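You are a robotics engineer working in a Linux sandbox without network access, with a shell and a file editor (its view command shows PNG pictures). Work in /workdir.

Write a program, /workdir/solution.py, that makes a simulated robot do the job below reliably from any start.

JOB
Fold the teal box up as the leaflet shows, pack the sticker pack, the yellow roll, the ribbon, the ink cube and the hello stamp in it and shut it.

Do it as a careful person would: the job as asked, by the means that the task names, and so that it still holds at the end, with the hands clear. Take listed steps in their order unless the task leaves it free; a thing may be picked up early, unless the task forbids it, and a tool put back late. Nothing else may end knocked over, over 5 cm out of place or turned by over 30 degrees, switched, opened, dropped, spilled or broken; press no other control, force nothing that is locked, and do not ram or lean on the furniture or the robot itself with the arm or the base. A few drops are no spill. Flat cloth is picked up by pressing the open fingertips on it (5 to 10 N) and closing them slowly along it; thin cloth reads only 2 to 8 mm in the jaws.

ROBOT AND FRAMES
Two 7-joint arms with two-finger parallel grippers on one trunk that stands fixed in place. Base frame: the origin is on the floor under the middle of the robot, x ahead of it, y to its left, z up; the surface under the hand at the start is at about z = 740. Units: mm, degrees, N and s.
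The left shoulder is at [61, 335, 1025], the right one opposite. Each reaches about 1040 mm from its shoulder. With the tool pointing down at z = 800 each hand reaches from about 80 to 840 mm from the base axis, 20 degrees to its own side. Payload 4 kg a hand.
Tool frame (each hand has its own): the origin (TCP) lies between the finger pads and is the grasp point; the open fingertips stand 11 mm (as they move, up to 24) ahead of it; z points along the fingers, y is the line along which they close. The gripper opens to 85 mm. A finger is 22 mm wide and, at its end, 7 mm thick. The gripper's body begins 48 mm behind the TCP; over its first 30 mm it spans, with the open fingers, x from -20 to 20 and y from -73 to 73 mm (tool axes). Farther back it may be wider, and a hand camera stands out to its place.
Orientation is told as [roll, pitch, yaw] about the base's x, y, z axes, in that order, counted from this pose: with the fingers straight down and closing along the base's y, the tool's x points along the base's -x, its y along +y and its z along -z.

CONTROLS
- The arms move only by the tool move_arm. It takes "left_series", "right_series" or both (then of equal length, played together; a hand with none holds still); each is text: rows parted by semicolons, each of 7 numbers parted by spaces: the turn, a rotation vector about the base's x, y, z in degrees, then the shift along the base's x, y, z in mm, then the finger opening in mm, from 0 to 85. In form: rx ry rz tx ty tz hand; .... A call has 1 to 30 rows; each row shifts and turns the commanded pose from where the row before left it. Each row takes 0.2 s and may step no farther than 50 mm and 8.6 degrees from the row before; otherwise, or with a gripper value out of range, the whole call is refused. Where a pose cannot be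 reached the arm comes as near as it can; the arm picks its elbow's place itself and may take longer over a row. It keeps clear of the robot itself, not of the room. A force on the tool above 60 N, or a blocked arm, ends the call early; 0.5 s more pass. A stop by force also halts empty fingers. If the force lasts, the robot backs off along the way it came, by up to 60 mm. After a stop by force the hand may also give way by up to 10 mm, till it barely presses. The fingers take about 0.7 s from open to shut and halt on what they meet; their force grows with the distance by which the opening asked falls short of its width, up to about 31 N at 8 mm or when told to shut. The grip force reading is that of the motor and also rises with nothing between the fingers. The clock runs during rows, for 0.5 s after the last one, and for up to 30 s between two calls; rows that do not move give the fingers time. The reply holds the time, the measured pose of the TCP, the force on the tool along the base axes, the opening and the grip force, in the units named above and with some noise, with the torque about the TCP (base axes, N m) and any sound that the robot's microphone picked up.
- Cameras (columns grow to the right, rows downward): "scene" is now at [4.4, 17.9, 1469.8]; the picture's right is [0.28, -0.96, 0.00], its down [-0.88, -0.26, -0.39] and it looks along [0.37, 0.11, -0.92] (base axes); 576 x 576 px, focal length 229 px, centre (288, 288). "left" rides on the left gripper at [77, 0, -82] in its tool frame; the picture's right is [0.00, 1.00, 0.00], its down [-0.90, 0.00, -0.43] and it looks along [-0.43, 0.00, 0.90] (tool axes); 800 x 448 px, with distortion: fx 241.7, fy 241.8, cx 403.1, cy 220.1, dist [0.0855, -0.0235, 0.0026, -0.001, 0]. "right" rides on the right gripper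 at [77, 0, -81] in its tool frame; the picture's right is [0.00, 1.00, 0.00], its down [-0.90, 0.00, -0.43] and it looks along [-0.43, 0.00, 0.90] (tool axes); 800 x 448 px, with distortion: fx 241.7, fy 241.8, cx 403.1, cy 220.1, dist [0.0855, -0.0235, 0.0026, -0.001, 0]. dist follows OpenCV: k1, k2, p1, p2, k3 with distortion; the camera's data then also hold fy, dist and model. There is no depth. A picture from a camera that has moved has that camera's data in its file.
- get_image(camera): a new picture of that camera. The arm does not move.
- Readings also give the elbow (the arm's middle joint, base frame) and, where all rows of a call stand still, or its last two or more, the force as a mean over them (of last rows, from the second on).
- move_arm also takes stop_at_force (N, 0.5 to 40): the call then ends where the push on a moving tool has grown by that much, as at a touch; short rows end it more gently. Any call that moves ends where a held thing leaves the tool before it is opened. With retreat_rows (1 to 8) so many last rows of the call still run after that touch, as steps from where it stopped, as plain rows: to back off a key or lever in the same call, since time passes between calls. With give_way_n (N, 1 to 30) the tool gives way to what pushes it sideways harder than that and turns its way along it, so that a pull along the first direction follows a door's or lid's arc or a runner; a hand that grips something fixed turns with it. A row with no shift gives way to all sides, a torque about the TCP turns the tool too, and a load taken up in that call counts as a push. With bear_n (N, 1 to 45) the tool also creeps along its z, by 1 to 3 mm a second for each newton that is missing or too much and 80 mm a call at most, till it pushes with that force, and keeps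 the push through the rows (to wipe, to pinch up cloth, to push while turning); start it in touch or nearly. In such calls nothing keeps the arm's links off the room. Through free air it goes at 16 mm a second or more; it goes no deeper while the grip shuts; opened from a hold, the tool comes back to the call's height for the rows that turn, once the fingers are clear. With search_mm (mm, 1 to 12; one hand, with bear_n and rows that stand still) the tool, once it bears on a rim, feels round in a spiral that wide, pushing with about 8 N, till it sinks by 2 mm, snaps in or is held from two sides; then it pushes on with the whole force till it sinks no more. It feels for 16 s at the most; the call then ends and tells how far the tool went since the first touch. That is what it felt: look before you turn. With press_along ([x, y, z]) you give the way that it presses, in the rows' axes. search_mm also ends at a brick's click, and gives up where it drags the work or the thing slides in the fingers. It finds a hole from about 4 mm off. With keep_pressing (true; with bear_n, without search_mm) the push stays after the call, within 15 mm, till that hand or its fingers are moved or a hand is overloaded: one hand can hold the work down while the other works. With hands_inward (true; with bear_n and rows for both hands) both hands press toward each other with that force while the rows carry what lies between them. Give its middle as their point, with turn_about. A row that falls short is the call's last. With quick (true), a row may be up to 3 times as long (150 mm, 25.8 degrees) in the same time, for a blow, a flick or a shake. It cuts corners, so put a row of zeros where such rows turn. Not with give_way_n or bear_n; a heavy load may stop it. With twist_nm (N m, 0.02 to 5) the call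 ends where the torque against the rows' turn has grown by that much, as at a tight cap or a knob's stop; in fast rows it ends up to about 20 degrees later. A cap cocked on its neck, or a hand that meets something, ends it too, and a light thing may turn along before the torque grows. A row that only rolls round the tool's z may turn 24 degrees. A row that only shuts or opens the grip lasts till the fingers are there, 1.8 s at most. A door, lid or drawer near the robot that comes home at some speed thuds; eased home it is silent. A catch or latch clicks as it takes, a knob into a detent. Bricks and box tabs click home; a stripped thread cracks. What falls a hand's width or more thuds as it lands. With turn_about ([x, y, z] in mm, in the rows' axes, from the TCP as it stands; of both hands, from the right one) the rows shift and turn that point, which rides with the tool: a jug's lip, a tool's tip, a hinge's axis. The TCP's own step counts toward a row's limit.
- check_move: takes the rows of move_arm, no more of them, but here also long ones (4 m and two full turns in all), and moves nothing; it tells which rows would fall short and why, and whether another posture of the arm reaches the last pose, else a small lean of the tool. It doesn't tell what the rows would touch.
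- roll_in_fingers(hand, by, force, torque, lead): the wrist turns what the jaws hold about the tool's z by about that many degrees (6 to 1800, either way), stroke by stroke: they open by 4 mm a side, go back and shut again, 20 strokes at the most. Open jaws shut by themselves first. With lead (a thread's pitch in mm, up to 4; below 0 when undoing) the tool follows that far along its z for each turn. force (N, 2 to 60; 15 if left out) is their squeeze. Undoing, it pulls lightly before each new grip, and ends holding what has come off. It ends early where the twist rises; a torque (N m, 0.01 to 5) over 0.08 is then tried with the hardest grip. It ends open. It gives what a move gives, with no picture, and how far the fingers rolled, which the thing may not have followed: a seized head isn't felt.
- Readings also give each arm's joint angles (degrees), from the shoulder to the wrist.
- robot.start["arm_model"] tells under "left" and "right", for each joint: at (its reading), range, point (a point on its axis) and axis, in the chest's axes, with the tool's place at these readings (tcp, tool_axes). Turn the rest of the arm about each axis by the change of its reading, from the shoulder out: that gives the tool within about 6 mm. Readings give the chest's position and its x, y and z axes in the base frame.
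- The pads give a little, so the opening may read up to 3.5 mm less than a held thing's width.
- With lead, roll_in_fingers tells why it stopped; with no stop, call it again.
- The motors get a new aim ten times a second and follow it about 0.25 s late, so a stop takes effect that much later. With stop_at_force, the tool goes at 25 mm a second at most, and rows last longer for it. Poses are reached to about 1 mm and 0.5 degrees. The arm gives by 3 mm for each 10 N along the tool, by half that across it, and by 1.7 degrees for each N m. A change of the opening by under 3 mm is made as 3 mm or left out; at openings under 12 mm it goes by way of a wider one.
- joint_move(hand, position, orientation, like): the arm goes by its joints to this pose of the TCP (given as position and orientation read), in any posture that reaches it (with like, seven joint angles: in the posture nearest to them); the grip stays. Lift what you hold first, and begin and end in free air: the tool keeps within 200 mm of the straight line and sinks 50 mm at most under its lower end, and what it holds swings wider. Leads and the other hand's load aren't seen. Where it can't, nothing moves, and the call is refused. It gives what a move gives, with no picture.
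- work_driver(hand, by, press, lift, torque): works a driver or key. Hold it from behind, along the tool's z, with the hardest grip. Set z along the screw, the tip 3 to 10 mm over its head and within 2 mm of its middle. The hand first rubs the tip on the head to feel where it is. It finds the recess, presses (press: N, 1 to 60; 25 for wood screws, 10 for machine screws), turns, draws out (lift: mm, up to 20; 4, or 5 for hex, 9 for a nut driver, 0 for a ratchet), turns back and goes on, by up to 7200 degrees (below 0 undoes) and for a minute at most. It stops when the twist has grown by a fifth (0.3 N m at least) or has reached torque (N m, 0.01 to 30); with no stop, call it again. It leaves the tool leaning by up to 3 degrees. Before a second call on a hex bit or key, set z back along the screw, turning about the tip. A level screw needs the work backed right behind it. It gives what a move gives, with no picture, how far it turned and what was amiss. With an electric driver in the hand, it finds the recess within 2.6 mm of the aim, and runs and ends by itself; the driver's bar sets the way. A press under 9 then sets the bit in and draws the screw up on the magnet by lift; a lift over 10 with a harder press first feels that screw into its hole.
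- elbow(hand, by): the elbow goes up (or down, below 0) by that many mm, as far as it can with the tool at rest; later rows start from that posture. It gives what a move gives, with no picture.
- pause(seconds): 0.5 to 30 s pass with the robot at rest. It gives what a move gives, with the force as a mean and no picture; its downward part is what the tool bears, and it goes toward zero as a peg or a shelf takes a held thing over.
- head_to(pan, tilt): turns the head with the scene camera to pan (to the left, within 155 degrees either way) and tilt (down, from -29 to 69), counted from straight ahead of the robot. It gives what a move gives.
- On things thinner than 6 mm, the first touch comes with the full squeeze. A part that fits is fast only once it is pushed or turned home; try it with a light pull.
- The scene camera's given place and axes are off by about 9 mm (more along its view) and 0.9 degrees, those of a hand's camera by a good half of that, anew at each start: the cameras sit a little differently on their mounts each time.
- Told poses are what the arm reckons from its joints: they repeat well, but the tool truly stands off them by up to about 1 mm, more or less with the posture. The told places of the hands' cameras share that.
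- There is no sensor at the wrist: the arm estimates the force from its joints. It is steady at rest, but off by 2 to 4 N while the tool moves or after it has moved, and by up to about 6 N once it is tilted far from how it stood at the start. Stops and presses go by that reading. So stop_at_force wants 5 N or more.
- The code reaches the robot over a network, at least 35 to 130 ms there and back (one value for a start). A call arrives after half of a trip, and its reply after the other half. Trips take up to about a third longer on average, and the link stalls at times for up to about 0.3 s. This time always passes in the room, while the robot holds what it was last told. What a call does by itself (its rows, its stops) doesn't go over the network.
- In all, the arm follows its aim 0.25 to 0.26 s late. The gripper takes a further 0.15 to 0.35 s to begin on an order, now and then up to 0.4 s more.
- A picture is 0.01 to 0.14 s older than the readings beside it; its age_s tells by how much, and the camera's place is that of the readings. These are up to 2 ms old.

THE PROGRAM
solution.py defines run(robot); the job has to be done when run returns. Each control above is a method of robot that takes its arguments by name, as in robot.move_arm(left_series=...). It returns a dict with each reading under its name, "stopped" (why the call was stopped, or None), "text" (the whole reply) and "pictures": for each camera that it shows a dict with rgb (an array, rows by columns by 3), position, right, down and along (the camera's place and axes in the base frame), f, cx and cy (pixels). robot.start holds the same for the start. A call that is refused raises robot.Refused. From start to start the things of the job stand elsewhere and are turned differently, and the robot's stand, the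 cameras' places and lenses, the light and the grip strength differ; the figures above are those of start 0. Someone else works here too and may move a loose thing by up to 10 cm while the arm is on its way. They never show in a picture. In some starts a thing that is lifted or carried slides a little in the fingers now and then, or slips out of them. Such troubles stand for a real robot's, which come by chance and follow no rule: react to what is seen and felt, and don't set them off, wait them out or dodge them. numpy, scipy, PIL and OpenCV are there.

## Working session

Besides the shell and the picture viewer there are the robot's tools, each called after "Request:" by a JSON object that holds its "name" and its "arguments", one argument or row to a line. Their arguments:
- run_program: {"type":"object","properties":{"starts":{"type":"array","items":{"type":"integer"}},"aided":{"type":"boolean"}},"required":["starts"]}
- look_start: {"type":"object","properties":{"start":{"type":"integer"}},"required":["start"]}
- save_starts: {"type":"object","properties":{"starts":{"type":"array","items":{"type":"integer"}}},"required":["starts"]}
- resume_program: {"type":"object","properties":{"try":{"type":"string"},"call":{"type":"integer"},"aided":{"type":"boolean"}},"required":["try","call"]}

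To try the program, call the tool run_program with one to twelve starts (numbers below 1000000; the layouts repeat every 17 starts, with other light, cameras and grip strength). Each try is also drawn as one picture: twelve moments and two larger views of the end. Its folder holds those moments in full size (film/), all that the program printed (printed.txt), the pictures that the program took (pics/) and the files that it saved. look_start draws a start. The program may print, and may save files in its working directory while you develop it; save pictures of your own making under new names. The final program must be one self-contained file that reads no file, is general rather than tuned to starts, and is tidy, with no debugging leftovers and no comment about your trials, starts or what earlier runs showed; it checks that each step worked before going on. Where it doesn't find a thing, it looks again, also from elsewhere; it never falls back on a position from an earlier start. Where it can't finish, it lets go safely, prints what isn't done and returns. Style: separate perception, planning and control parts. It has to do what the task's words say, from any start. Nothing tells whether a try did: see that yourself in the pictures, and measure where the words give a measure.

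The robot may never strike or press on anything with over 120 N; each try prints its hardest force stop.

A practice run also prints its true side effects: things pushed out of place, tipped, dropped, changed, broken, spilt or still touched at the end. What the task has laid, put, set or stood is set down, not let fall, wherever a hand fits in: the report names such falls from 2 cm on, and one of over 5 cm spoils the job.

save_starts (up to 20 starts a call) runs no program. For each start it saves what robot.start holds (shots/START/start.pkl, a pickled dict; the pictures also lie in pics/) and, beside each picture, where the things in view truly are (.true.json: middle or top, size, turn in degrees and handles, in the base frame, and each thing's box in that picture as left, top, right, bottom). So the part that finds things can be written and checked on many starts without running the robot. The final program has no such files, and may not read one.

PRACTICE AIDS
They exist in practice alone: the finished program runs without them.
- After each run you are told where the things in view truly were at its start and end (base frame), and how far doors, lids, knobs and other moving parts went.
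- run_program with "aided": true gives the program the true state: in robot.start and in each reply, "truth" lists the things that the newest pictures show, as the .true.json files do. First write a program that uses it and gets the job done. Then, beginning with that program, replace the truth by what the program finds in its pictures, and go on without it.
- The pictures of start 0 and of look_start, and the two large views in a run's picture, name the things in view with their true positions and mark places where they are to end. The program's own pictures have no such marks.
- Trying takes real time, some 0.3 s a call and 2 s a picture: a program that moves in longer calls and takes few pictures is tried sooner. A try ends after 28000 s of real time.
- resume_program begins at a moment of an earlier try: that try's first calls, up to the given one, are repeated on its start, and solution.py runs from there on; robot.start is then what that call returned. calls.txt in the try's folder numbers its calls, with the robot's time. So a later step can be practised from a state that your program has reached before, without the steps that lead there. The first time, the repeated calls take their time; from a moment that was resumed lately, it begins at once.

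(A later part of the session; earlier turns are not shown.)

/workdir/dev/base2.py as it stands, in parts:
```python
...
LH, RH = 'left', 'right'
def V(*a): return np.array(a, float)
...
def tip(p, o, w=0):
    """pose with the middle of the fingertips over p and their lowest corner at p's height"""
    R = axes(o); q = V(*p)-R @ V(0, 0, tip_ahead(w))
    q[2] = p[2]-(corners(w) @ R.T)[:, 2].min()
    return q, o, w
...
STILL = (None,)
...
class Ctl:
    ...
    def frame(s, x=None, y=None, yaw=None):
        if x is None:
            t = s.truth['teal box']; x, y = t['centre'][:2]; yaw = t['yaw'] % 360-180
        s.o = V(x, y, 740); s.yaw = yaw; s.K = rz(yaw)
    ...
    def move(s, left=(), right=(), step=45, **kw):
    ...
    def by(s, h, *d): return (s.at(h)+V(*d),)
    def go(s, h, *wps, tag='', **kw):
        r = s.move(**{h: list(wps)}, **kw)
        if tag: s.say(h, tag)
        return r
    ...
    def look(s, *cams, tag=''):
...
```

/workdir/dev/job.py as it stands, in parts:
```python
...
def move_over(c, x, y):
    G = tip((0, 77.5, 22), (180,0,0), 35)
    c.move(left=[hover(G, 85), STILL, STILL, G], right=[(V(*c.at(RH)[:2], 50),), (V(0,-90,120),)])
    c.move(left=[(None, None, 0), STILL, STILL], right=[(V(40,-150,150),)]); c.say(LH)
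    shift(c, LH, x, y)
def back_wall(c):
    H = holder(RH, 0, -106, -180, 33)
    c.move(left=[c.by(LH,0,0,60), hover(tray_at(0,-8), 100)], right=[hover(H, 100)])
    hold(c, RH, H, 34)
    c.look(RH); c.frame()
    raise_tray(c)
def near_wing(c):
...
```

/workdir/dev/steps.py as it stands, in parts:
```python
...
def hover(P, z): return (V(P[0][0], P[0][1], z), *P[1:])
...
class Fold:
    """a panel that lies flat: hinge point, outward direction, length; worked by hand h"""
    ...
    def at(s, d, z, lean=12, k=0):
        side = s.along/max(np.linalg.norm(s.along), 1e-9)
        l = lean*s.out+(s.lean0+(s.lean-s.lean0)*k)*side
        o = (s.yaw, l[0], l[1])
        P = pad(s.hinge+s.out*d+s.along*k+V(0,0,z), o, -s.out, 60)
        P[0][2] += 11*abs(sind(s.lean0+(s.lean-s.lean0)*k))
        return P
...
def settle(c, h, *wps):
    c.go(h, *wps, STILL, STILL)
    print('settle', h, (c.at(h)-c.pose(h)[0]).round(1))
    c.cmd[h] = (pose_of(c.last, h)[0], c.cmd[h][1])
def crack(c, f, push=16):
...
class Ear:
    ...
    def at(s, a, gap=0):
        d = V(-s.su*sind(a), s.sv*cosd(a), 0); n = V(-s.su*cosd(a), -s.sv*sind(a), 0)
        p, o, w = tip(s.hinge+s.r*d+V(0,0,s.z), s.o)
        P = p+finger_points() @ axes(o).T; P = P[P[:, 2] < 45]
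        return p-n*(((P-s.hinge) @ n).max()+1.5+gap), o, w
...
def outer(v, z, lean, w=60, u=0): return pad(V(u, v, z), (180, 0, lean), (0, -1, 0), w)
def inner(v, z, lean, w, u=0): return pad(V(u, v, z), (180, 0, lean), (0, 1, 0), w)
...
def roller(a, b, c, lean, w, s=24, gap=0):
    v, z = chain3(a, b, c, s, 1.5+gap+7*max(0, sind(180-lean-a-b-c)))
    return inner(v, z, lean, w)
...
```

```bash
cd /workdir; cat last.sh; cat mont.py; ls runs; cat runs/036_start14/printed.txt | cut -c1-260
```

```text
#!/bin/bash
d=$(ls -d /workdir/runs/*/ | sort | tail -1); echo $d; cut -c1-${1:-330} $d/printed.txt; ls $d/pics | grep png | tr '\n' ' '
#!/usr/bin/env python3
"""mont.py [run-prefix|last] cols scale names... -> pics/m.png"""
import sys, glob
from PIL import Image, ImageDraw
run = sorted(glob.glob('/workdir/runs/*/'))[-1] if sys.argv[1]=='last' else glob.glob('/workdir/runs/'+sys.argv[1]+'*/')[0]
cols=int(sys.argv[2]); sc=float(sys.argv[3]); names=sys.argv[4:]
fs=sorted(f for f in glob.glob(run+'pics/*.png') if not f.split('/')[-1].startswith('000'))
if names:
    sel=[]
    for n in names:
        if ':' in n:
            a,b=n.split(':'); sel+=fs[int(a) if a else None:int(b) if b else None]
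        else: sel+=[f for f in fs if n in f.split('/')[-1]]
    fs=sel
w,h=int(800*sc),int(448*sc)
W=Image.new('RGB',(w*cols,h*((len(fs)+cols-1)//cols)))
for i,f in enumerate(fs):
    im=Image.open(f).convert('RGB')
    if 'scene' in f: im=im.crop((128,130,528,354))
    im=im.resize((w,h),Image.LANCZOS); ImageDraw.Draw(im).text((4,4),f.split('/')[-1][:-4],fill=(255,255,0))
    W.paste(im,((i%cols)*w,(i//cols)*h))
W.save('/workdir/pics/m.png'); print(run,[f.split('/')[-1] for f in fs])
002_start0
003_start14
004_start14
005_start14
006_start14
007_start14
008_start14
009_start14
010_start14
011_start14
012_start14
013_start14
014_start14
015_start14
016_start14
017_start14
018_start14
019_start14
020_start14
021_start14
022_start14
023_start14
024_start14
025_start14
026_start14
027_start14
028_start14
029_start14
030_start14
031_start14
032_start14
033_start14
034_start14
035_start14
036_start14
settle left [ 1.1  0.3 -0.1]
push #3 t=153.6 l p [  1.7 145.1  20.4] F [-2.9 21.8 10. ] w 64.4 lag [ -1.7 -14.   -0.3]
lift #4 t=157.0 l p [  1.7 137.5  44.9] F [-3.5 23.4  9.3] w 64.4 lag [ -1.7 -15.   -0.2]
LOOK #6 123s  box=412,-230,741/179/0 front=1.1 inner=5.8 Fbe=90.5 Ffe=84.5 Fside=79.1 Nbe=89.8 Nfe=84.9 top=1.0
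40 #7 t=164.8 l p [  1.5 111.5  77.1] F [0.7 4.7 1.8] w 61.2 lag [-1.5 -1.9 -0.3]
LOOK #8 134s  box=412,-229,741/179/0 front=24.4 inner=26.2 Fbe=90.5 Ffe=84.5 Fside=79.1 Nbe=89.8 Nfe=84.9 top=25.6
90 #9 t=169.4 l p [ 1.5 32.  87.9] F [-0.8  5.1  3.5] w 61.2 lag [-1.5 -2.4 -1.1]
LOOK #10 144s  box=412,-229,741/179/0 front=95.1 inner=23.6 Fbe=90.5 Ffe=118.7 Fside=77.4 Nbe=89.8 Nfe=125.4 top=29.7
LOOK #12 152s  box=412,-229,741/179/0 front=49.0 inner=11.4 Fbe=90.5 Ffe=84.6 Fside=77.0 Nbe=89.8 Nfe=85.0 top=12.9
over #14 t=178.7 l p [ 2.  69.1 60.4] F [-1.3  2.3  9.4] w 47.2 lag [-2.   0.9 -6.4]
down26 #15 t=180.7 l p [ 2.4 64.6 54.2] F [0.5 6.1 9.8] w 45.2 lag [-2.4 -2.1 -5.7]
down18 #16 t=182.1 l p [ 2.9 67.5 49.4] F [-0.8  7.3 12.4] w 41.6 lag [-2.9 -2.5 -8.3]
down11 #17 t=183.5 l p [ 2.8 68.  48.6] F [-1.7  5.8 20.9] w 42.0 lag [ -2.8  -0.  -13.9]
down7 #18 t=184.7 l p [ 3.  69.  45.5] F [-0.9  5.  22. ] w 42.8 lag [ -3.    1.5 -14.4]
LOOK #19 178s  box=412,-230,741/178/0 front=95.0 inner=25.6 Fbe=90.5 Ffe=125.7 Fside=76.1 Nbe=89.8 Nfe=123.5 top=50.6
w17 #20 t=186.6 l p [ 3.  71.8 45. ] F [-0.4  3.1 16.9] w 41.6 lag [ -3.    2.7 -11.6]
w10 #21 t=188.2 l p [ 2.9 73.5 44.7] F [ 1.7 -1.4 14.4] w 41.2 lag [ -2.9   4.5 -11.2]
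w0 #22 t=190.1 l p [ 3.  78.2 43.9] F [ 0.1 -2.  13.5] w 41.2 lag [ -3.    4.8 -10.7]
LOOK #23 190s  box=412,-230,741/178/0 front=81.4 inner=28.6 Fbe=90.5 Ffe=108.7 Fside=80.0 Nbe=89.8 Nfe=106.4 top=63.3
  ! 24 stopped in row 5 (left hand): the held thing left the tool; the commanded pose is now the measured one []
after stop #24 t=197.5 l p [ 1.6 78.8 86.3] F [-0.   0.9  1. ] w 22.8 lag [0. 0. 0.]
after stop #24 t=197.5 r p [  2.6 -58.   25.2] F [-1.1 -1.4  2.8] w 0.0 lag [0. 0. 0.]
settle left [0.7 1.1 0. ]
click #27 t=202.2 l p [-0.5 66.2 68.6] F [ 0.3 -2.6 11.3] w 0.0 lag [ 0.5  3.8 -6.4]
LOOK #29 213s  box=411,-230,741/179/0 front=81.3 inner=16.6 Fbe=90.5 Ffe=88.6 Fside=86.7 Nbe=89.8 Nfe=88.6 top=60.0
Traceback (most recent call last):
  File "solution.py", line 310, in run
    assert abs(c.truth['teal box front wall']['now']-90) < 3
           ^^^^^^^^^^^^^^^^^^^^^^^^^^^^^^^^^^^^^^^^^^^^^^^^^
AssertionError
```

```bash
cd /workdir; cat dev/geo.py; cat dev/tools.py; ls shots/14/pics; ls start0/pics
```

```text
"""Offline clearance model: gripper and box as point clouds."""
import numpy as np, math, cv2
from scipy.spatial import cKDTree
from scipy.spatial.transform import Rotation as Rot
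def tip_ahead(w):
    y = 37.0-(85-w)/2
    return math.sqrt(57.5**2-y*y)-33
def boxpts(lo, hi, s):
    ax = [np.linspace(a, b, max(2, int(math.ceil((b-a)/s))+1)) for a, b in zip(lo, hi)]
    G = np.stack(np.meshgrid(*ax, indexing='ij'), -1).reshape(-1, 3)
    on = np.zeros(len(G), bool)
    for k in range(3): on |= np.isclose(G[:, k], lo[k]) | np.isclose(G[:, k], hi[k])
    return G[on]
_c = {}
def gripper(w):
    w = round(w)
    if w in _c: return _c[w]
    t = tip_ahead(w); h = w/2; P = []
    for s in (1, -1):
        m = np.array([1, s, 1])
        P.append(boxpts((-11, h, t-37.5), (11, h+7, t), 1.5)*m)
        P.append(boxpts((-7.5, h+7, t-37.5), (7.5, h+13.5, t-6), 2)*m)
        kn = 63+15*w/85
        for b in np.arange(37.5-t, 105, 3):
            out = np.interp(b, [37.5-t, 46-t, 72-27*w/85, 105], [h+13.5, h+28, kn, kn-15+15*w/85])
            inn = np.interp(b, [37.5-t, 48, 49], [h, h*0.6, 0])
            x = 14 if b < 35 else 19
            P.append(boxpts((-x, inn, -b-0.1), (x, out, -b), 3)*m)
    for b in np.arange(70, 360, 4):
        r = 40 if b < 140 else 47
        a = np.linspace(0, 2*np.pi, 60)
        P.append(np.stack([r*np.cos(a), r*np.sin(a), -b+0*a], 1))
    P.append(boxpts((-57, -22, -127), (-35, 22, -87), 4))
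    P.append(boxpts((35, -22, -125), (105, 22, -78), 4))
    P.append(boxpts((35, -55, -185), (90, 55, -140), 4))
    _c[w] = np.vstack(P)
    return _c[w]
def gpts(p, R, w): return gripper(w) @ np.asarray(R).T + np.asarray(p)
def rotm(a, d): return Rot.from_rotvec(np.array(a, float)*d, degrees=True).as_matrix()
def panels():
    P = {'base': (None, None, None, [(-86,-81),(86,-81),(86,81),(-86,81)])}
    for n, s in (('far', 1), ('near', -1)):
        P[n] = ('base', (86*s, 0), (0, -s, 0), [(86*s,-79),(131*s,-79),(131*s,77.5),(86*s,77.5)])
        P[n+'F'] = (n, (0, 77.5), (1, 0, 0), [(89*s,77.5),(129*s,77.5),(129*s,122),(115*s,136),(89*s,136)])
        P[n+'B'] = (n, (0, -79), (-1, 0, 0), [(89*s,-79),(129*s,-79),(129*s,-118),(117*s,-130),(89*s,-130)])
    P['front'] = ('base', (0, 81), (1, 0, 0), [(-85,81),(85,81),(85,126.5),(-85,126.5)])
    P['top'] = ('front', (0, 126.5), (1, 0, 0), [(-83,126.5),(83,126.5),(83,133.5),(-83,133.5)])
    P['inner'] = ('top', (0, 133.5), (1, 0, 0), [(-82,133.5),(82,133.5),(82,175),(-82,175)])
    P['back'] = ('base', (0, -81), (-1, 0, 0), [(-85,-81),(85,-81),(85,-126),(-85,-126)])
    P['lid'] = ('back', (0, -126), (-1, 0, 0), [(-81,-126),(81,-126),(81,-277),(-81,-277)])
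    P['flap'] = ('lid', (0, -277), (-1, 0, 0), [(-77,-277),(77,-277),(65,-316),(-65,-316)])
    for n, s in (('farW', 1), ('nearW', -1)):
        P[n] = ('lid', (81*s, 0), (0, -s, 0), [(81*s,-133),(105*s,-140),(119*s,-160),(119*s,-260),(81*s,-272)])
    return P
PAN = panels()
def fk(ang):
    T = {}
    for n, (par, pt, ax, poly) in PAN.items():
        if par is None: T[n] = (np.eye(3), np.zeros(3)); continue
        R = rotm(ax, ang.get(n, 0)); c = np.array([*pt, 1.5]); Rp, tp = T[par]
        T[n] = (Rp @ R, Rp @ (c-R @ c)+tp)
    return T
_p = {}
def ppts(n):
    if n not in _p:
        poly = np.array(PAN[n][3], np.float32); lo, hi = poly.min(0), poly.max(0)
        G = np.stack(np.meshgrid(np.arange(lo[0], hi[0]+.1, 1.5), np.arange(lo[1], hi[1]+.1, 1.5)), -1).reshape(-1, 2)
        G = G[[cv2.pointPolygonTest(poly, (float(a), float(b)), False) >= 0 for a, b in G]]
        _p[n] = cKDTree(np.c_[G, np.full(len(G), 1.5)])
    return _p[n]
def clear_box(pose, ang, lim=25):
    G = gpts(*pose); out = {}
    for n, (R, t) in fk(ang).items():
        d = ppts(n).query((G-t) @ R, distance_upper_bound=lim+2)[0].min()-1.5
        if d < lim: out[n] = round(float(d), 1)
    if G[:, 2].min() < lim: out['table'] = round(float(G[:, 2].min()), 1)
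    return out
def clear_hands(a, b): return round(float(cKDTree(gpts(*a)).query(gpts(*b))[0].min()), 1)
def draw(poses, ang, sc=1.5):
    """views: from the robot (v left, z up), from above, from the front wall side"""
    ims = []
    for ax, (x0, x1), (y0, y1) in (((lambda P: (-P[:,1], P[:,2])), (-230, 330), (-20, 330)), ((lambda P: (-P[:,1], P[:,0])), (-230, 330), (-175, 175)), ((lambda P: (P[:,0], P[:,2])), (-280, 280), (-20, 330))):
        im = np.full((int((y1-y0)*sc), int((x1-x0)*sc), 3), 255, np.uint8)
        def px(P):
            x, y = ax(P); return np.stack([(x-x0)*sc, (y1-y)*sc], 1).astype(np.int32)
        for pose, col in zip(poses, ((200,60,60), (60,60,200), (200,150,0), (120,120,120))):
            q = px(gpts(*pose)); ok = (q >= 0).all(1) & (q[:,0] < im.shape[1]) & (q[:,1] < im.shape[0]); im[q[ok,1], q[ok,0]] = col
        for n, (R, t) in fk(ang).items():
            P = np.array([(*p, 1.5) for p in PAN[n][3]]) @ R.T+t
            cv2.polylines(im, [px(P)], True, (0,130,120), 2)
        cv2.rectangle(im, (0,0), (im.shape[1]-1, im.shape[0]-1), (0,0,0))
        ims.append(im)
    return np.hstack(ims)
def lidframe(pose, back):
    """a pose given in the frame of the flat lid -> the base's frame"""
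    R = rotm((-1,0,0), back); c = np.array([0,-81,1.5])
    return (R @ (pose[0]-c)+c, R @ pose[1], pose[2])
import json, numpy as np, cv2
from PIL import Image
def load(path):
    d=json.load(open(path.replace('.png','.json')))
    for k in ('position','right','down','along'): d[k]=np.array(d[k],float)
    d['rgb']=np.array(Image.open(path).convert('RGB'))
    return d
def project(c,P):
    P=np.asarray(P,float)-c['position']
    z=P@c['along']; x=P@c['right']/z; y=P@c['down']/z
    if 'dist' in c:
        k1,k2,p1,p2,k3=c['dist']; r2=x*x+y*y
        rad=1+k1*r2+k2*r2*r2+k3*r2**3
        xd=x*rad+2*p1*x*y+p2*(r2+2*x*x); yd=y*rad+p1*(r2+2*y*y)+2*p2*x*y
        bad=(r2>3.6)
        x,y=np.where(bad,99,xd),np.where(bad,99,yd)
    u=c['cx']+c['f']*x; v=c['cy']+c.get('fy',c['f'])*y
    return np.stack([np.where(z>1,u,-1e4),np.where(z>1,v,-1e4)],-1)
def ortho(c,origin,ax,ay,nx,ny,res):
    i,j=np.meshgrid(np.arange(nx),np.arange(ny))
    P=np.array(origin)+i[...,None]*res*np.array(ax)+j[...,None]*res*np.array(ay)
    uv=project(c,P).astype(np.float32)
    return cv2.remap(c['rgb'],uv[...,0],uv[...,1],cv2.INTER_CUBIC)
000_left.json
000_left.png
000_left.true.json
000_right.json
000_right.png
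000_right.true.json
000_scene.json
000_scene.png
000_scene.true.json
000_left.json
000_left.png
000_right.json
000_right.png
000_scene.json
000_scene.png
```

View /workdir/start0/pics/000_scene.png

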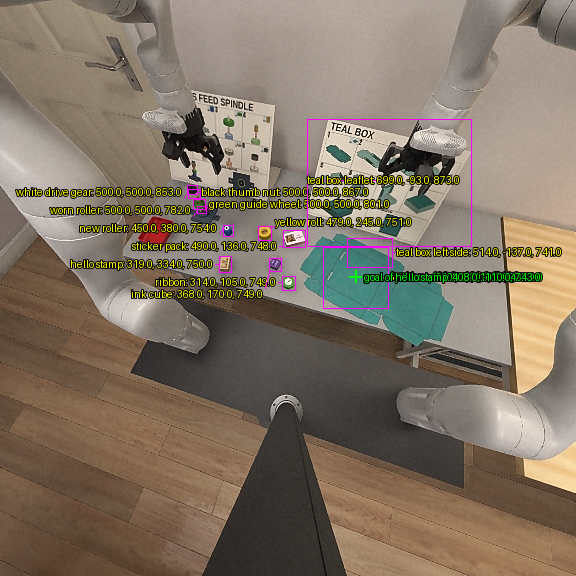

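```bash
cd /workdir; ./mont.py 036 3 0.6; ls pics | head -80; cat runs/028_start14/printed.txt | cut -c1-220 | tail -40; cat runs/031_start14/printed.txt | cut -c1-220; cat runs/033_start14/printed.txt | cut -c1-220
```

```text
/workdir/runs/036_start14/ ['090_right.png', '097_right.png', '100_right.png', '102_right.png', '104_right.png', '113_right.png', '117_right.png', '124_right.png']
l.png
l0.png
l1.png
l2.png
l3.png
l4.png
l5.png
m.png
m0.png
m1.png
o016.png
o018.png
o020.png
o023.png
press #6 t=121.0 r p [  0.6 -56.9  23.7] F [-3.1 -3.  24.6] w 0.0 lag [-0.6 -0.2 -9.2]
LOOK #7 228s  box=410,-230,741/179/0 Fbe=73.3 Ffe=-27.1 Fside=80.8 Nbe=75.5 Nside=80.7
ear #9 t=128.5 l p [53.6 59.5 32.9] F [-1.9  0.6 -0.1] w 0.0 lag [ 2.5 -4.8 19.8]
LOOK #10 242s held box=410,-230,741/179/0 Fbe=73.3 Ffe=147.2 Fside=80.6 Nbe=75.4 Nside=80.7
ear #13 t=139.5 l p [-61.6  57.7  30.5] F [0.2 0.6 0.6] w 0.0 lag [ 1.9 -4.8 20.7]
LOOK #14 260s held box=410,-230,741/179/0 Fbe=73.3 Fside=80.6 Nbe=75.4 Nfe=158.8 Nside=82.2
LOOK #17 267s  box=410,-230,741/179/0 Fbe=73.3 Fside=80.6 Nbe=75.4 Nfe=89.9 Nside=82.2
settle left [ 1.9 -6.6 13.3]
push #20 t=148.6 l p [  2.1 144.6  20.7] F [-3.2 19.1 21.2] w 64.8 lag [-2.1 -8.4 -0.6]
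lift1 #21 t=150.0 l p [  2.  145.   21.4] F [-0.9 16.  10. ] w 63.6 lag [-2.  -8.8  6. ]
lift4 #22 t=151.6 l p [  1.3 143.9  24.6] F [-0.3 13.5  0.7] w 62.4 lag [-1.3 -7.8 11.4]
lift8 #23 t=153.3 l p [  1.3 141.7  35.4] F [ 0.4 14.3  2.2] w 62.8 lag [-1.3 -7.  10.6]
LOOK #24 286s  box=411,-232,741/179/0 front=1.1 inner=7.4 Fbe=73.3 Ffe=82.9 Fside=80.6 Nbe=75.4 Nfe=89.9 top=7.6
lift16 #25 t=155.4 l p [  1.3 134.5  53.9] F [-1.  11.4  2.9] w 62.4 lag [-1.3 -5.9  8.4]
lift24 #26 t=157.2 l p [ -0.3 120.5  67.9] F [ 0.4 -0.2  0.3] w 60.4 lag [0.3 1.6 7.7]
lift30 #27 t=159.0 l p [  0.  113.8  76.5] F [-0.5  0.3  0.5] w 60.4 lag [-0.   2.1  7.5]
LOOK #28 299s  box=411,-233,741/179/0 inner=-1.5 Fbe=73.3 Ffe=82.9 Fside=80.6 Nbe=75.4 Nfe=89.9 top=8.4
LOOK #30 306s  box=411,-233,741/179/0 inner=-1.5 Fbe=73.3 Ffe=82.9 Fside=80.6 Nbe=75.4 Nfe=89.9 top=8.4
40 #31 t=166.1 l p [  1.2 108.7  77.3] F [ 0.4  3.7 -0.8] w 61.2 lag [-1.2 -1.   8.3]
LOOK #32 318s  box=411,-233,741/179/0 front=20.6 inner=12.0 Fbe=73.3 Ffe=82.9 Fside=80.6 Nbe=75.4 Nfe=89.9 top=41.4
90 #33 t=170.6 l p [ 1.  31.  92.9] F [-0.2  1.3  3.9] w 60.8 lag [-1.   1.9  5.2]
LOOK #34 328s  box=411,-232,741/179/0 front=78.3 inner=10.9 Fbe=73.3 Ffe=87.0 Fside=80.5 Nbe=75.4 Nfe=89.9 top=58.7
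LOOK #36 337s  box=411,-232,741/179/0 front=39.8 inner=1.4 Fbe=73.3 Ffe=83.0 Fside=80.5 Nbe=75.4 Nfe=89.9 top=30.0
over #2 t=180.6 l p [ 0.5 67.6 57.9] F [-1.4  0.3  5.6] w 47.2 lag [-0.5  2.4 -3.9]
down26 #3 t=182.0 l p [ 0.9 63.  52.7] F [-1.9  3.8  8.3] w 42.8 lag [-0.9 -0.5 -4.2]
LOOK #4 18s  box=411,-232,741/179/0 front=90.7 inner=18.4 Fbe=73.2 Ffe=93.3 Fside=90.6 Nbe=75.4 Nfe=93.5 top=98.0
  ! 5 stopped in row 4 (left hand): the held thing left the tool; the commanded pose is now the measured one []
after stop #5 t=184.4 l p [ 0.6 64.6 41.8] F [0.3 0.7 1.2] w 36.4 lag [0. 0. 0.]
after stop #5 t=184.4 r p [  1.3 -62.   25. ] F [-1.2 -0.5  2.8] w 0.0 lag [0. 0. 0.]
down18 #6 t=185.2 l p [ 0.6 64.6 41.8] F [-0.1  1.1  2.7] w 36.4 lag [-0.6  0.4 -0.7]
LOOK #7 26s  box=411,-232,741/179/0 front=89.8 inner=38.4 Fbe=73.2 Ffe=89.6 Fside=90.0 Nbe=75.4 Nfe=91.4 top=96.3
down12 #8 t=186.8 l p [ 0.4 68.6 39.4] F [-2.4  4.   8.3] w 28.0 lag [-0.4 -0.6 -3.7]
LOOK #9 31s  box=411,-232,741/179/0 front=90.1 inner=49.9 Fbe=73.2 Ffe=89.7 Fside=90.0 Nbe=75.4 Nfe=91.2 top=97.8
w24 #10 t=188.3 l p [ 0.5 70.9 37.2] F [-0.   1.1  4.7] w 23.6 lag [-0.5  0.1 -2.1]
4.9
LOOK #11 36s  box=411,-232,741/179/0 front=90.0 inner=58.6 Fbe=73.2 Ffe=89.6 Fside=90.0 Nbe=75.4 Nfe=90.3 top=97.4
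w18 #12 t=190.4 l p [ 0.6 72.3 37.5] F [ 0.6 -2.6  2.8] w 22.0 lag [-0.6  1.7 -2.1]
16.7
LOOK #13 42s  box=411,-232,741/179/0 front=88.6 inner=63.1 Fbe=73.2 Ffe=89.5 Fside=89.9 Nbe=75.4 Nfe=89.5 top=95.7
w12 #14 t=191.9 l p [ 0.9 74.2 37.9] F [ 0.3 -2.6  4. ] w 19.6 lag [-0.9  2.8 -2.4]
25.2
LOOK #15 47s  box=411,-232,741/179/0 front=88.5 inner=76.0 Fbe=73.2 Ffe=89.5 Fside=89.5 Nbe=75.4 Nfe=89.5 top=87.0
w6 #16 t=193.4 l p [ 0.6 76.7 38.2] F [ 1.9 -3.9  4.6] w 15.6 lag [-0.6  3.3 -2.8]
27.4
LOOK #17 53s  box=411,-231,741/179/0 front=88.8 inner=94.1 Fbe=73.2 Ffe=89.5 Fside=89.3 Nbe=75.4 Nfe=89.5 top=75.6
LOOK #20 61s  box=411,-231,741/179/0 front=51.1 inner=52.0 Fbe=73.2 Ffe=83.8 Fside=85.8 Nbe=75.4 Nfe=88.7 top=56.1
  ! 2  ['heard: click, click']
z46 #2 t=206.6 l p [-0.1 75.3 72.9] F [-0.   1.4  4.1] w 0.0 lag [ 0.1  0.7 -2.7]

LOOK #3 52s  box=410,-229,741/179/0 front=89.4 inner=98.3 Fbe=73.2 Ffe=89.6 Fside=88.7 Nbe=75.3 Nside=88.7 top=80.7
z42 #4 t=207.9 l p [-0.2 75.  72.7] F [-1.3  3.  10.9] w 0.0 lag [ 0.2  1.  -6.5]

LOOK #5 57s  box=410,-230,741/179/0 front=89.9 inner=98.2 Fbe=73.2 Ffe=90.0 Fside=88.7 Nbe=75.3 Nside=88.7 top=80.8
z38 #6 t=209.3 l p [-0.1 74.4 72.5] F [-2.7  3.5 14.7] w 0.0 lag [  0.1   1.6 -10.3]

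LOOK #7 62s  box=410,-230,741/179/0 front=90.6 inner=98.0 Fbe=73.2 Ffe=90.9 Fside=88.8 Nbe=75.3 Nside=88.8 top=81.0
z34 #8 t=210.7 l p [ 0.  74.2 72.1] F [-4.4  5.1 21.3] w 0.0 lag [ -0.    1.8 -13.9]
ints allow a turn about the tool's z of: [260.0, -230.0]
chest position: [-0.6, 0.3, 1024.7]
chest axes: [[1.0, 0.0, 0.0004], [0.0, 1.0, -0.0002], [-0.0004, 0.0002, 1.0]]
head pan, tilt: [-11.4, 59.0]
LOOK #9 67s  box=410,-230,741/179/0 front=90.6 inner=94.1 Fbe=73.2 Ffe=90.8 Fside=89.0 Nbe=75.3 Nside=89.0 top=84.9
LOOK #12 74s  box=410,-230,741/179/0 front=89.4 inner=93.4 Fbe=73.2 Ffe=89.6 Fside=89.0 Nbe=75.3 Nside=89.0 top=85.7
```

View /workdir/pics/m.png

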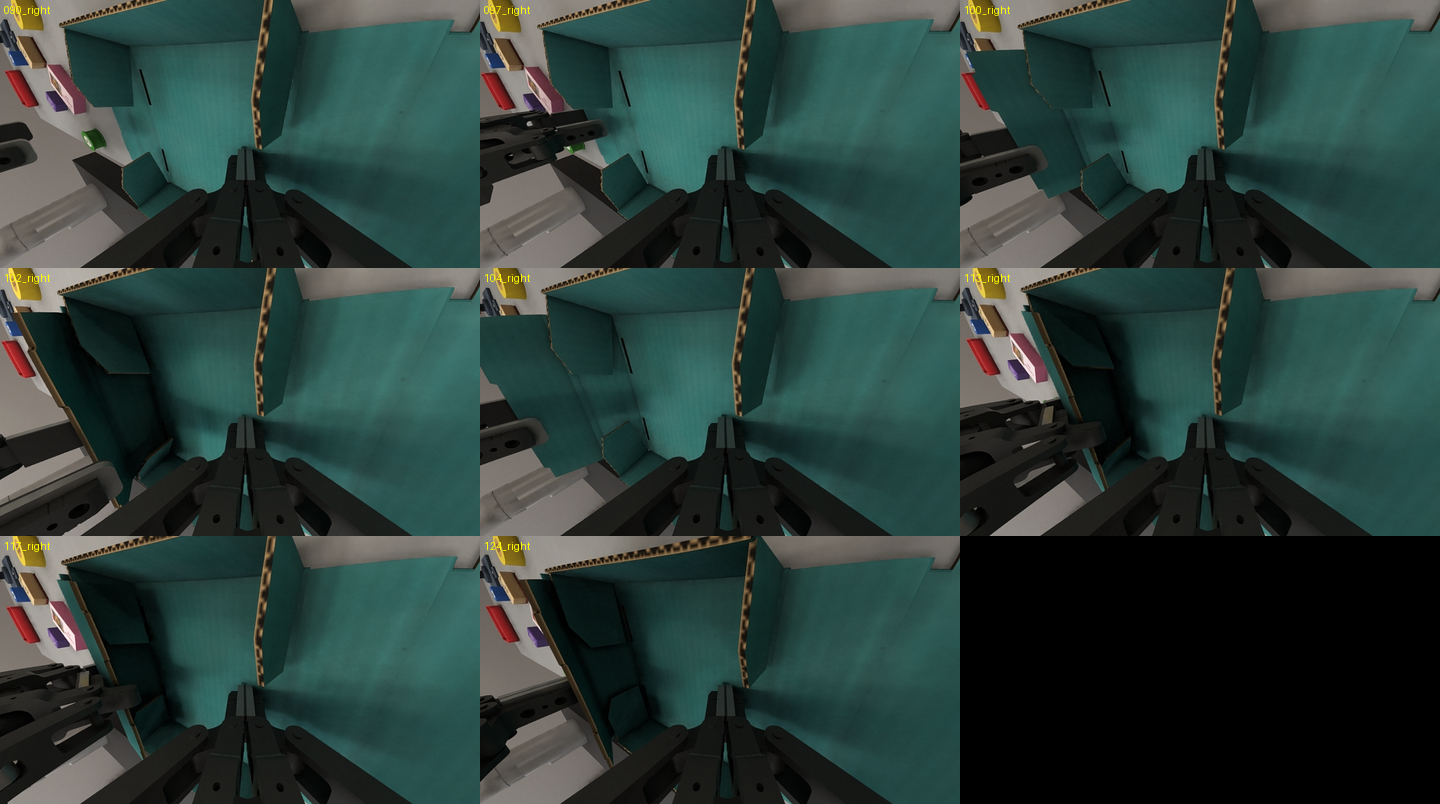

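```bash
cd /workdir; cat > dev/e12.py <<'EOF'
def front_up(c, look=False):
    h, g = LH, RH
    f = Fold(h, (0,126.5), (0,1), 48.5, 180)
    crack(c, f)
    c.go(h, outer(168, 2.5, 12), *[outer(v, z, 12) for v, z in ((165,12), (159,24), (148,39), (135,51))], *[STILL]*2*look, step=5, tag='40')
    if look: c.look(g)
    c.go(h, *[outer(v, z, 12) for v, z in ((118,56), (102,57))], *[STILL]*2, step=8, tag='a')
    if look: c.look(g)
    c.go(h, *[outer(v, z, 12) for v, z in ((86,55), (72,51))], *[STILL]*2, step=8, tag='b')
    if look: c.look(g)
    c.go(h, *[outer(v, z, 12) for v, z in ((62,46), (58,41))], *[STILL]*6, step=8, tag='c')
    if look: c.look(g)
    c.move(left=[outer(v, z, 12) for v, z in ((69,56), (86,62), (102,65), (119,64), (140,60))], right=[c.by(g, 0, -8, 0)], step=12)
    if look: c.look(g)
def run(robot):
    c = Ctl(robot); c.frame(411, -232, -2)
    front_up(c, True)
EOF
cat dev/base2.py dev/steps.py dev/job.py dev/e12.py > solution.py
```

```text
(no output)
```

Request:
{"name": "resume_program", "arguments": {
  "try": "035_start14",
  "call": 67,
  "aided": true
}}

```text
start 14: the program ran to its end; ended at 174 s after 15 calls; force stops 0; side effects: order is still touched; picture: runs/037_start14/film.png
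truly, at the start (base frame, mm): teal box middle [493.0, -213.0, 741.0], turned 179.0 degrees; sticker pack middle [442.0, 82.0, 748.0], turned -137.0 degrees; teal box inside top [493.0, -215.0, 743.0], turned 179.0 degrees; yellow roll middle [559.0, 100.0, 751.0], turned 87.0 degrees; ribbon middle [347.0, 65.0, 749.0], turned 105.0 degrees; ink cube middle [412.0, 184.0, 749.0], turned 37.0 degrees; hello stamp middle [506.0, 185.0, 750.0], turned -159.0 degrees; black thumb nut middle [550.0, 400.0, 867.0], turned -90.0 degrees; white drive gear middle [550.0, 400.0, 853.0], turned -90.0 degrees; orange collar middle [550.0, 400.0, 841.0], turned -90.0 degrees; new roller middle [500.0, 280.0, 754.0], turned -90.0 degrees; ball bearing middle [550.0, 400.0, 829.0], turned -90.0 degrees; brass sleeve middle [550.0, 400.0, 815.0], turned -90.0 degrees; green guide wheel middle [550.0, 400.0, 801.0], turned -90.0 degrees; worn roller middle [550.0, 400.0, 782.0], turned -90.0 degrees; teal box front wall middle [494.0, -109.0, 741.0], turned to -0.0 degrees (shut 90.0, open 0.0)
truly, at the end (base frame, mm): teal box middle [412.0, -229.0, 741.0], turned 179.0 degrees; sticker pack middle [442.0, 82.0, 748.0], turned -137.0 degrees; teal box inside top [412.0, -231.0, 743.0], turned 179.0 degrees; yellow roll middle [559.0, 100.0, 751.0], turned 87.0 degrees; ribbon middle [347.0, 65.0, 749.0], turned 105.0 degrees; ink cube middle [412.0, 184.0, 749.0], turned 37.0 degrees; hello stamp middle [506.0, 185.0, 750.0], turned -159.0 degrees; teal box inner wall middle [415.0, -118.0, 801.0], turned to 13.7 degrees (shut 90.0, open 0.0); teal box wall top middle [415.0, -115.0, 776.0], turned to 41.3 degrees (shut 90.0, open 0.0); teal box back wall middle [409.0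, -334.0, 742.0], turned to 0.4 degrees (shut 90.0, open 0.0); teal box left back ear middle [473.0, -309.0, 766.0], turned to 90.5 degrees (shut 90.0, open 0.0); teal box right back ear middle [347.0, -306.0, 765.0], turned to 89.8 degrees (shut 90.0, open 0.0); teal box front wall middle [414.0, -131.0, 757.0], turned to 43.4 degrees (shut 90.0, open 0.0); teal box left front ear middle [474.0, -150.0, 766.0], turned to 84.6 degrees (shut 90.0, open 0.0); teal box right front ear middle [354.0, -147.0, 766.0], turned to 85.0 degrees (shut 90.0, open 0.0); teal box left side middle [500.0, -232.0, 764.0], turned to 85.8 degrees (shut 90.0, open 0.0)
truly, parts that move: teal box front wall turns from 90 (shut) to 0 (open) degrees: -0 at the start, -0.1 to 86.1 on the way, 43.4 at the end; teal box back wall turns from 90 (shut) to 0 (open) degrees: 0.2 at the start, 0.2 to 0.4 on the way, 0.4 at the end; teal box left back ear turns from 90 (shut) to 0 (open) degrees: 90.6 at the start, 90.5 to 90.6 on the way, 90.5 at the end; teal box right back ear turns from 90 (shut) to 0 (open) degrees: 89.8 at the start, 89.8 to 89.8 on the way, 89.8 at the end; teal box inner wall turns from 90 (shut) to 0 (open) degrees: -0 at the start, -0 to 28.8 on the way, 13.7 at the end; teal box wall top turns from 90 (shut) to 0 (open) degrees: -0 at the start, -0 to 75.9 on the way, 41.3 at the end; teal box left side turns from 90 (shut) to 0 (open) degrees: 79.1 at the start, 79.1 to 89.8 on the way, 85.8 at the end; teal box right side turns from 90 (shut) to 0 (open) degrees: 80.4 at the start, 80.4 to 80.4 on the way, 80.4 at the end
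settle left [ 1.1  0.9 -0.5]
push #3 t=153.6 l p [  1.6 145.2  20.2] F [-2.8 21.4  9.6] w 64.0 lag [ -1.6 -14.1  -0.1]
lift #4 t=157.0 l p [  2.  137.2  45.1] F [-3.5 22.8  9.5] w 64.4 lag [ -2.  -14.6  -0.4]
40 #6 t=164.6 l p [  1.2 112.   75.4] F [0.3 4.9 0.9] w 61.2 lag [-1.2 -2.4  0.4]
LOOK #7 32s  box=412,-230,741/179/0 front=22.1 inner=28.7 Fbe=90.5 Ffe=84.5 Fside=79.1 Nbe=89.8 Nfe=84.9 top=26.0
a #8 t=166.9 l p [ 1.6 78.8 82.2] F [-0.1  4.4  3.1] w 61.2 lag [-1.6 -2.2 -0.4]
LOOK #9 38s  box=412,-230,741/179/0 front=36.3 inner=28.8 Fbe=90.5 Ffe=84.5 Fside=79.1 Nbe=89.8 Nfe=84.9 top=57.8
b #10 t=169.0 l p [ 1.9 47.2 78.9] F [-0.7  3.5  5. ] w 61.2 lag [-1.9 -0.6 -3.1]
LOOK #11 43s  box=412,-230,741/179/0 front=62.0 inner=26.3 Fbe=90.5 Ffe=97.3 Fside=79.6 Nbe=89.8 Nfe=94.6 top=75.9
c #12 t=171.6 l p [ 1.9 32.8 69.6] F [-0.7  1.8  5.9] w 61.6 lag [-1.9 -0.2 -3.8]
LOOK #13 48s  box=412,-229,741/179/0 front=86.1 inner=23.8 Fbe=90.5 Ffe=125.4 Fside=89.8 Nbe=89.8 Nfe=121.9 top=75.9
LOOK #15 53s  box=412,-229,741/179/0 front=43.4 inner=13.7 Fbe=90.5 Ffe=84.6 Fside=85.8 Nbe=89.8 Nfe=85.0 top=41.3
```

```bash
cd /workdir; tail -3 runs/037_start14/calls.txt | cut -c1-150; cat > dev/e13.py <<'EOF'
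def roll(c):
    h, g = LH, RH
    S = roller(40, 30, 2, 20, 48, gap=8)
    c.go(h, (V(*c.at(h)[:2], 125),), hover(S, 125), S)
    c.go(h, *[roller(*k) for k in ((58,38,8,20,48,20), (76,45,10,20,48,20), (90,56,12,20,48,23))], STILL, STILL, step=8, tag='up')
    c.look(g)
    c.go(h, *[roller(*k) for k in ((92,76,15,18,48,28), (90,92,18,12,45,32))], STILL, STILL, step=8, tag='over')
    c.look(g)
    for v, z in ((42, 26), (47, 18), (53, 11), (58, 7)):
        c.go(h, inner(v, z, 0, 83-v), STILL, STILL, step=5, tag='down%d' % z)
    c.look(g)
    for w in (17, 10, 0):
        c.go(h, outer(83, 9, 0, w), *[STILL]*4, step=4, tag='w%d' % w)
    c.look(g)
    c.go(h, (None, None, 22), STILL, STILL, tip((0, 77.5, 60), (180,0,0), 22))
    settle(c, h, tip((0, 70, 60), (180,0,0)), STILL, STILL)
    c.go(h, tip((0, 70, 38), (180,0,0)), STILL, STILL, step=4, tag='click')
    c.go(h, tip((0, 70, 60), (180,0,0)))
    c.look(g)
def run(robot):
    c = Ctl(robot); c.frame(412, -229, -1)
    roll(c)
    assert abs(c.truth['teal box front wall']['now']-90) < 3
    c.frame(); move_over(c, 455, -170); back_wall(c); near_wing(c)
EOF
cat dev/base2.py dev/steps.py dev/job.py dev/e13.py > solution.py
```

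```text
80 171.7 s get_image
81 174.3 s move_arm
82 174.4 s get_image
```

Request:
{"name": "resume_program", "arguments": {
  "try": "037_start14",
  "call": 82,
  "aided": true
}}

```text
start 14: the program ran to its end; ended at 272 s after 58 calls; force stops 0; side effects: order lid is still touched; picture: runs/038_start14/film.png
truly, at the start (base frame, mm): teal box middle [493.0, -213.0, 741.0], turned 179.0 degrees; sticker pack middle [442.0, 82.0, 748.0], turned -137.0 degrees; teal box inside top [493.0, -215.0, 743.0], turned 179.0 degrees; yellow roll middle [559.0, 100.0, 751.0], turned 87.0 degrees; ribbon middle [347.0, 65.0, 749.0], turned 105.0 degrees; ink cube middle [412.0, 184.0, 749.0], turned 37.0 degrees; hello stamp middle [506.0, 185.0, 750.0], turned -159.0 degrees; black thumb nut middle [550.0, 400.0, 867.0], turned -90.0 degrees; white drive gear middle [550.0, 400.0, 853.0], turned -90.0 degrees; orange collar middle [550.0, 400.0, 841.0], turned -90.0 degrees; new roller middle [500.0, 280.0, 754.0], turned -90.0 degrees; ball bearing middle [550.0, 400.0, 829.0], turned -90.0 degrees; brass sleeve middle [550.0, 400.0, 815.0], turned -90.0 degrees; green guide wheel middle [550.0, 400.0, 801.0], turned -90.0 degrees; worn roller middle [550.0, 400.0, 782.0], turned -90.0 degrees; teal box front wall middle [494.0, -109.0, 741.0], turned to -0.0 degrees (shut 90.0, open 0.0)
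truly, at the end (base frame, mm): teal box middle [456.0, -190.0, 794.0], turned -180.0 degrees; sticker pack middle [442.0, 82.0, 748.0], turned -137.0 degrees; teal box inside top [456.0, -192.0, 794.0], turned -180.0 degrees; yellow roll middle [559.0, 100.0, 751.0], turned 87.0 degrees; ribbon middle [347.0, 65.0, 749.0], turned 105.0 degrees; ink cube middle [412.0, 184.0, 749.0], turned 37.0 degrees; teal box lid flap middle [456.0, -469.0, 741.0], turned to 0.4 degrees (shut 90.0, open 0.0); teal box right lid wing middle [378.0, -377.0, 758.0], turned to 100.5 degrees (shut 90.0, open 0.0); teal box lid middle [456.0, -375.0, 741.0], turned to -0.0 degrees (shut 90.0, open 0.0); teal box right back ear middle [395.0, -265.0, 761.0], turned to 88.9 degrees (shut 90.0, open 0.0); teal box left lid wing middle [556.0, -377.0, 741.0], turned to 0.3 degrees (shut 90.0, open 0.0); teal box back wall middle [456.0, -276.0, 741.0], turned to 39.8 degrees (shut 90.0, open 0.0); teal box right side middle [369.0, -205.0, 811.0], turned to 88.7 degrees (shut 90.0, open 0.0); teal box left back ear middle [518.0, -265.0, 761.0], turned to 89.6 degrees (shut 90.0, open 0.0); teal box right front ear middle [398.0, -145.0, 862.0], turned to 89.6 degrees (shut 90.0, open 0.0); teal box wall top middle [456.0, -159.0, 879.0], turned to 81.4 degrees (shut 90.0, open 0.0)
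truly, parts that move: teal box front wall turns from 90 (shut) to 0 (open) degrees: -0 at the start, -0.1 to 90.8 on the way, 89.4 at the end; teal box back wall turns from 90 (shut) to 0 (open) degrees: 0.2 at the start, 0 to 91.4 on the way, 39.8 at the end; teal box left back ear turns from 90 (shut) to 0 (open) degrees: 90.6 at the start, 89.6 to 110.5 on the way, 89.6 at the end; teal box right back ear turns from 90 (shut) to 0 (open) degrees: 89.8 at the start, 88.9 to 110.5 on the way, 88.9 at the end; teal box inner wall turns from 90 (shut) to 0 (open) degrees: -0 at the start, -0 to 106.9 on the way, 97.6 at the end; teal box wall top turns from 90 (shut) to 0 (open) degrees: -0 at the start, -0 to 98.1 on the way, 81.4 at the end; teal box left side turns from 90 (shut) to 0 (open) degrees: 79.1 at the start, 79.1 to 90.4 on the way, 88.7 at the end; teal box right side turns from 90 (shut) to 0 (open) degrees: 80.4 at the start, 80.4 to 88.7 on the way, 88.7 at the end
.4  0.9 -2.1]
LOOK #11 73s  box=412,-230,741/179/0 front=90.1 inner=57.9 Fbe=90.5 Ffe=89.7 Fside=90.4 Nbe=89.8 Nfe=89.7 top=97.8
w17 #12 t=190.8 l p [ 0.5 73.7 34.4] F [-1.1 -0.   2.7] w 20.8 lag [-0.5  0.8 -1. ]
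w10 #13 t=192.4 l p [ 0.5 76.2 34.9] F [-0.1 -3.5  1.6] w 16.8 lag [-0.5  1.8 -1.4]
w0 #14 t=194.2 l p [-0.  81.1 34.9] F [ 0.9 -3.8  2.8] w 9.2 lag [ 0.   1.9 -1.7]
LOOK #15 85s  box=412,-226,741/179/0 front=89.8 inner=106.9 Fbe=90.5 Ffe=89.6 Fside=88.4 Nbe=89.7 Nfe=89.6 top=73.4
settle left [-0.2  0.3  0. ]
  ! 18  ['heard: click, click']
click #18 t=201.2 l p [ 0.2 69.  67.1] F [-0.5  1.8  8.5] w 0.0 lag [-0.2  1.  -4.9]
LOOK #20 100s  box=412,-226,741/179/0 front=89.4 inner=97.7 Fbe=90.4 Ffe=89.6 Fside=88.7 Nbe=89.7 Nfe=89.6 top=81.3
 #22 t=205.4 l p [ 0.6 77.5 44.9] F [-0.5  0.2  1.1] w 9.6 lag [-0.6 -0.   0.3]
press #29 t=217.8 r p [   0.1 -119.5   23.1] F [-6.2 -2.3 33.2] w 0.0 lag [ -0.1   0.3 -13.2]
LOOK #30 122s  box=455,-171,741/-180/0 front=89.4 inner=97.7 Fbe=90.4 Ffe=89.6 Nbe=89.7 Nfe=89.6 top=81.3
settle left [ 0.3 -0.6 -0.1]
28 #32 t=224.0 l p [  0.7  69.2 120.7] F [-4.  11.3  7.1] w 0.0 lag [-0.7 -4.7 -3.1]
LOOK #33 133s  back=29.1 box=455,-181,781/-180/29 front=90.6 inner=97.7 Fbe=90.1 Ffe=90.9 lid=0.7 Nbe=89.4 Nfe=90.9 top=81.3
94 #35 t=231.6 l p [   1.4 -104.5  191.8] F [-0.1  2.4  6.6] w 0.0 lag [-1.4  0.3 -7.4]
LOOK #36 146s  back=91.4 box=455,-255,823/-180/92 front=90.3 inner=97.7 Fbe=110.5 Ffe=90.7 lid=1.4 Nbe=110.5 Nfe=90.7 top=81.3
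LOOK #38 151s  back=39.8 box=455,-190,794/-180/40 front=89.4 inner=97.6 Fbe=89.7 Ffe=89.7 lid=1.2 Nbe=89.0 Nfe=89.7 top=81.4
press #44 t=243.5 r p [  15.4 -270.3   23.5] F [-9.5 -0.7 37.4] w 0.0 lag [ -0.4   0.2 -16.2]
LOOK #45 165s  back=39.8 box=455,-190,794/-180/40 Fbe=89.7 Nbe=89.0 Nfe=89.6 Nside=88.7
settle left [-0.5  0.4 -0.6]
push #48 t=249.1 l p [ -88.  -182.8   22.8] F [-16.    6.    6.8] w 62.4 lag [13.9  1.4 -1.1]
lift #49 t=252.7 l p [ -84.3 -182.5   37.5] F [-18.1   4.4   1.6] w 62.4 lag [17.6  1.1  3.3]
LOOK #51 186s  back=39.8 box=456,-190,794/-180/40 Fbe=89.7 Nbe=88.9 Nfe=89.6 Nwing=8.6 Nside=88.7
60 #53 t=260.2 l p [ -72.  -182.5   51.9] F [-7.   1.9  1.6] w 60.8 lag [5.4 1.3 0.4]
over #55 t=269.5 l p [ -26.  -179.4   34.5] F [-3.2  0.6  4.5] w 60.0 lag [ 0.4  1.1 -3. ]
LOOK #56 208s held back=39.8 box=456,-190,794/-180/40 Fbe=89.6 Fside=88.7 Nbe=88.9 Nwing=171.1 Nside=88.7
LOOK #58 214s rest back=39.8 box=456,-190,794/-180/40 Fbe=89.6 Nbe=88.9 Nfe=89.6 Nwing=100.5 Nside=88.7
```

```bash
cd /workdir; head -14 runs/038_start14/printed.txt | cut -c1-200; tail -2 runs/038_start14/calls.txt
```

```text
up #2 t=179.7 l p [-0.4 84.8 72.8] F [-2.1  1.7  2. ] w 48.4 lag [ 0.4 -0.4  0.3]
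LOOK #3 54s  box=412,-230,741/179/0 front=86.8 inner=16.7 Fbe=90.5 Ffe=89.8 Fside=84.8 Nbe=89.8 Nfe=89.2 top=55.5
over #4 t=181.6 l p [ 1.  69.9 55.6] F [-1.7  0.9  5.7] w 46.0 lag [-1.   0.1 -1.6]
LOOK #5 59s  box=412,-230,741/179/0 front=90.8 inner=29.1 Fbe=90.5 Ffe=95.9 Fside=87.9 Nbe=89.8 Nfe=95.6 top=77.3
down26 #6 t=183.1 l p [ 0.5 61.7 50.2] F [-0.4  1.6  3.5] w 41.2 lag [-0.5  0.8 -1.7]
down18 #7 t=184.5 l p [ 0.7 64.7 43.5] F [-0.4  0.3  6.1] w 35.2 lag [-0.7  0.3 -2.4]
down11 #8 t=185.9 l p [ 0.6 68.4 37.4] F [0.1 2.3 5.3] w 28.0 lag [-0.6 -0.4 -2.7]
  ! 9 stopped in row 3 (left hand): the held thing left the tool; the commanded pose is now the measured one []
after stop #9 t=187.5 l p [ 0.5 69.5 33.2] F [ 0.  -0.5  1.2] w 25.6 lag [0. 0. 0.]
after stop #9 t=187.5 r p [  1.  -60.8  25. ] F [-0.9 -1.2  2.5] w 0.0 lag [0. 0. 0.]
down7 #10 t=188.4 l p [ 0.4 69.6 33.2] F [-0.1  0.2  3.5] w 25.6 lag [-0.4  0.9 -2.1]
LOOK #11 73s  box=412,-230,741/179/0 front=90.1 inner=57.9 Fbe=90.5 Ffe=89.7 Fside=90.4 Nbe=89.8 Nfe=89.7 top=97.8
w17 #12 t=190.8 l p [ 0.5 73.7 34.4] F [-1.1 -0.   2.7] w 20.8 lag [-0.5  0.8 -1. ]
w10 #13 t=192.4 l p [ 0.5 76.2 34.9] F [-0.1 -3.5  1.6] w 16.8 lag [-0.5  1.8 -1.4]
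139 272.2 s move_arm
140 272.4 s get_image
```

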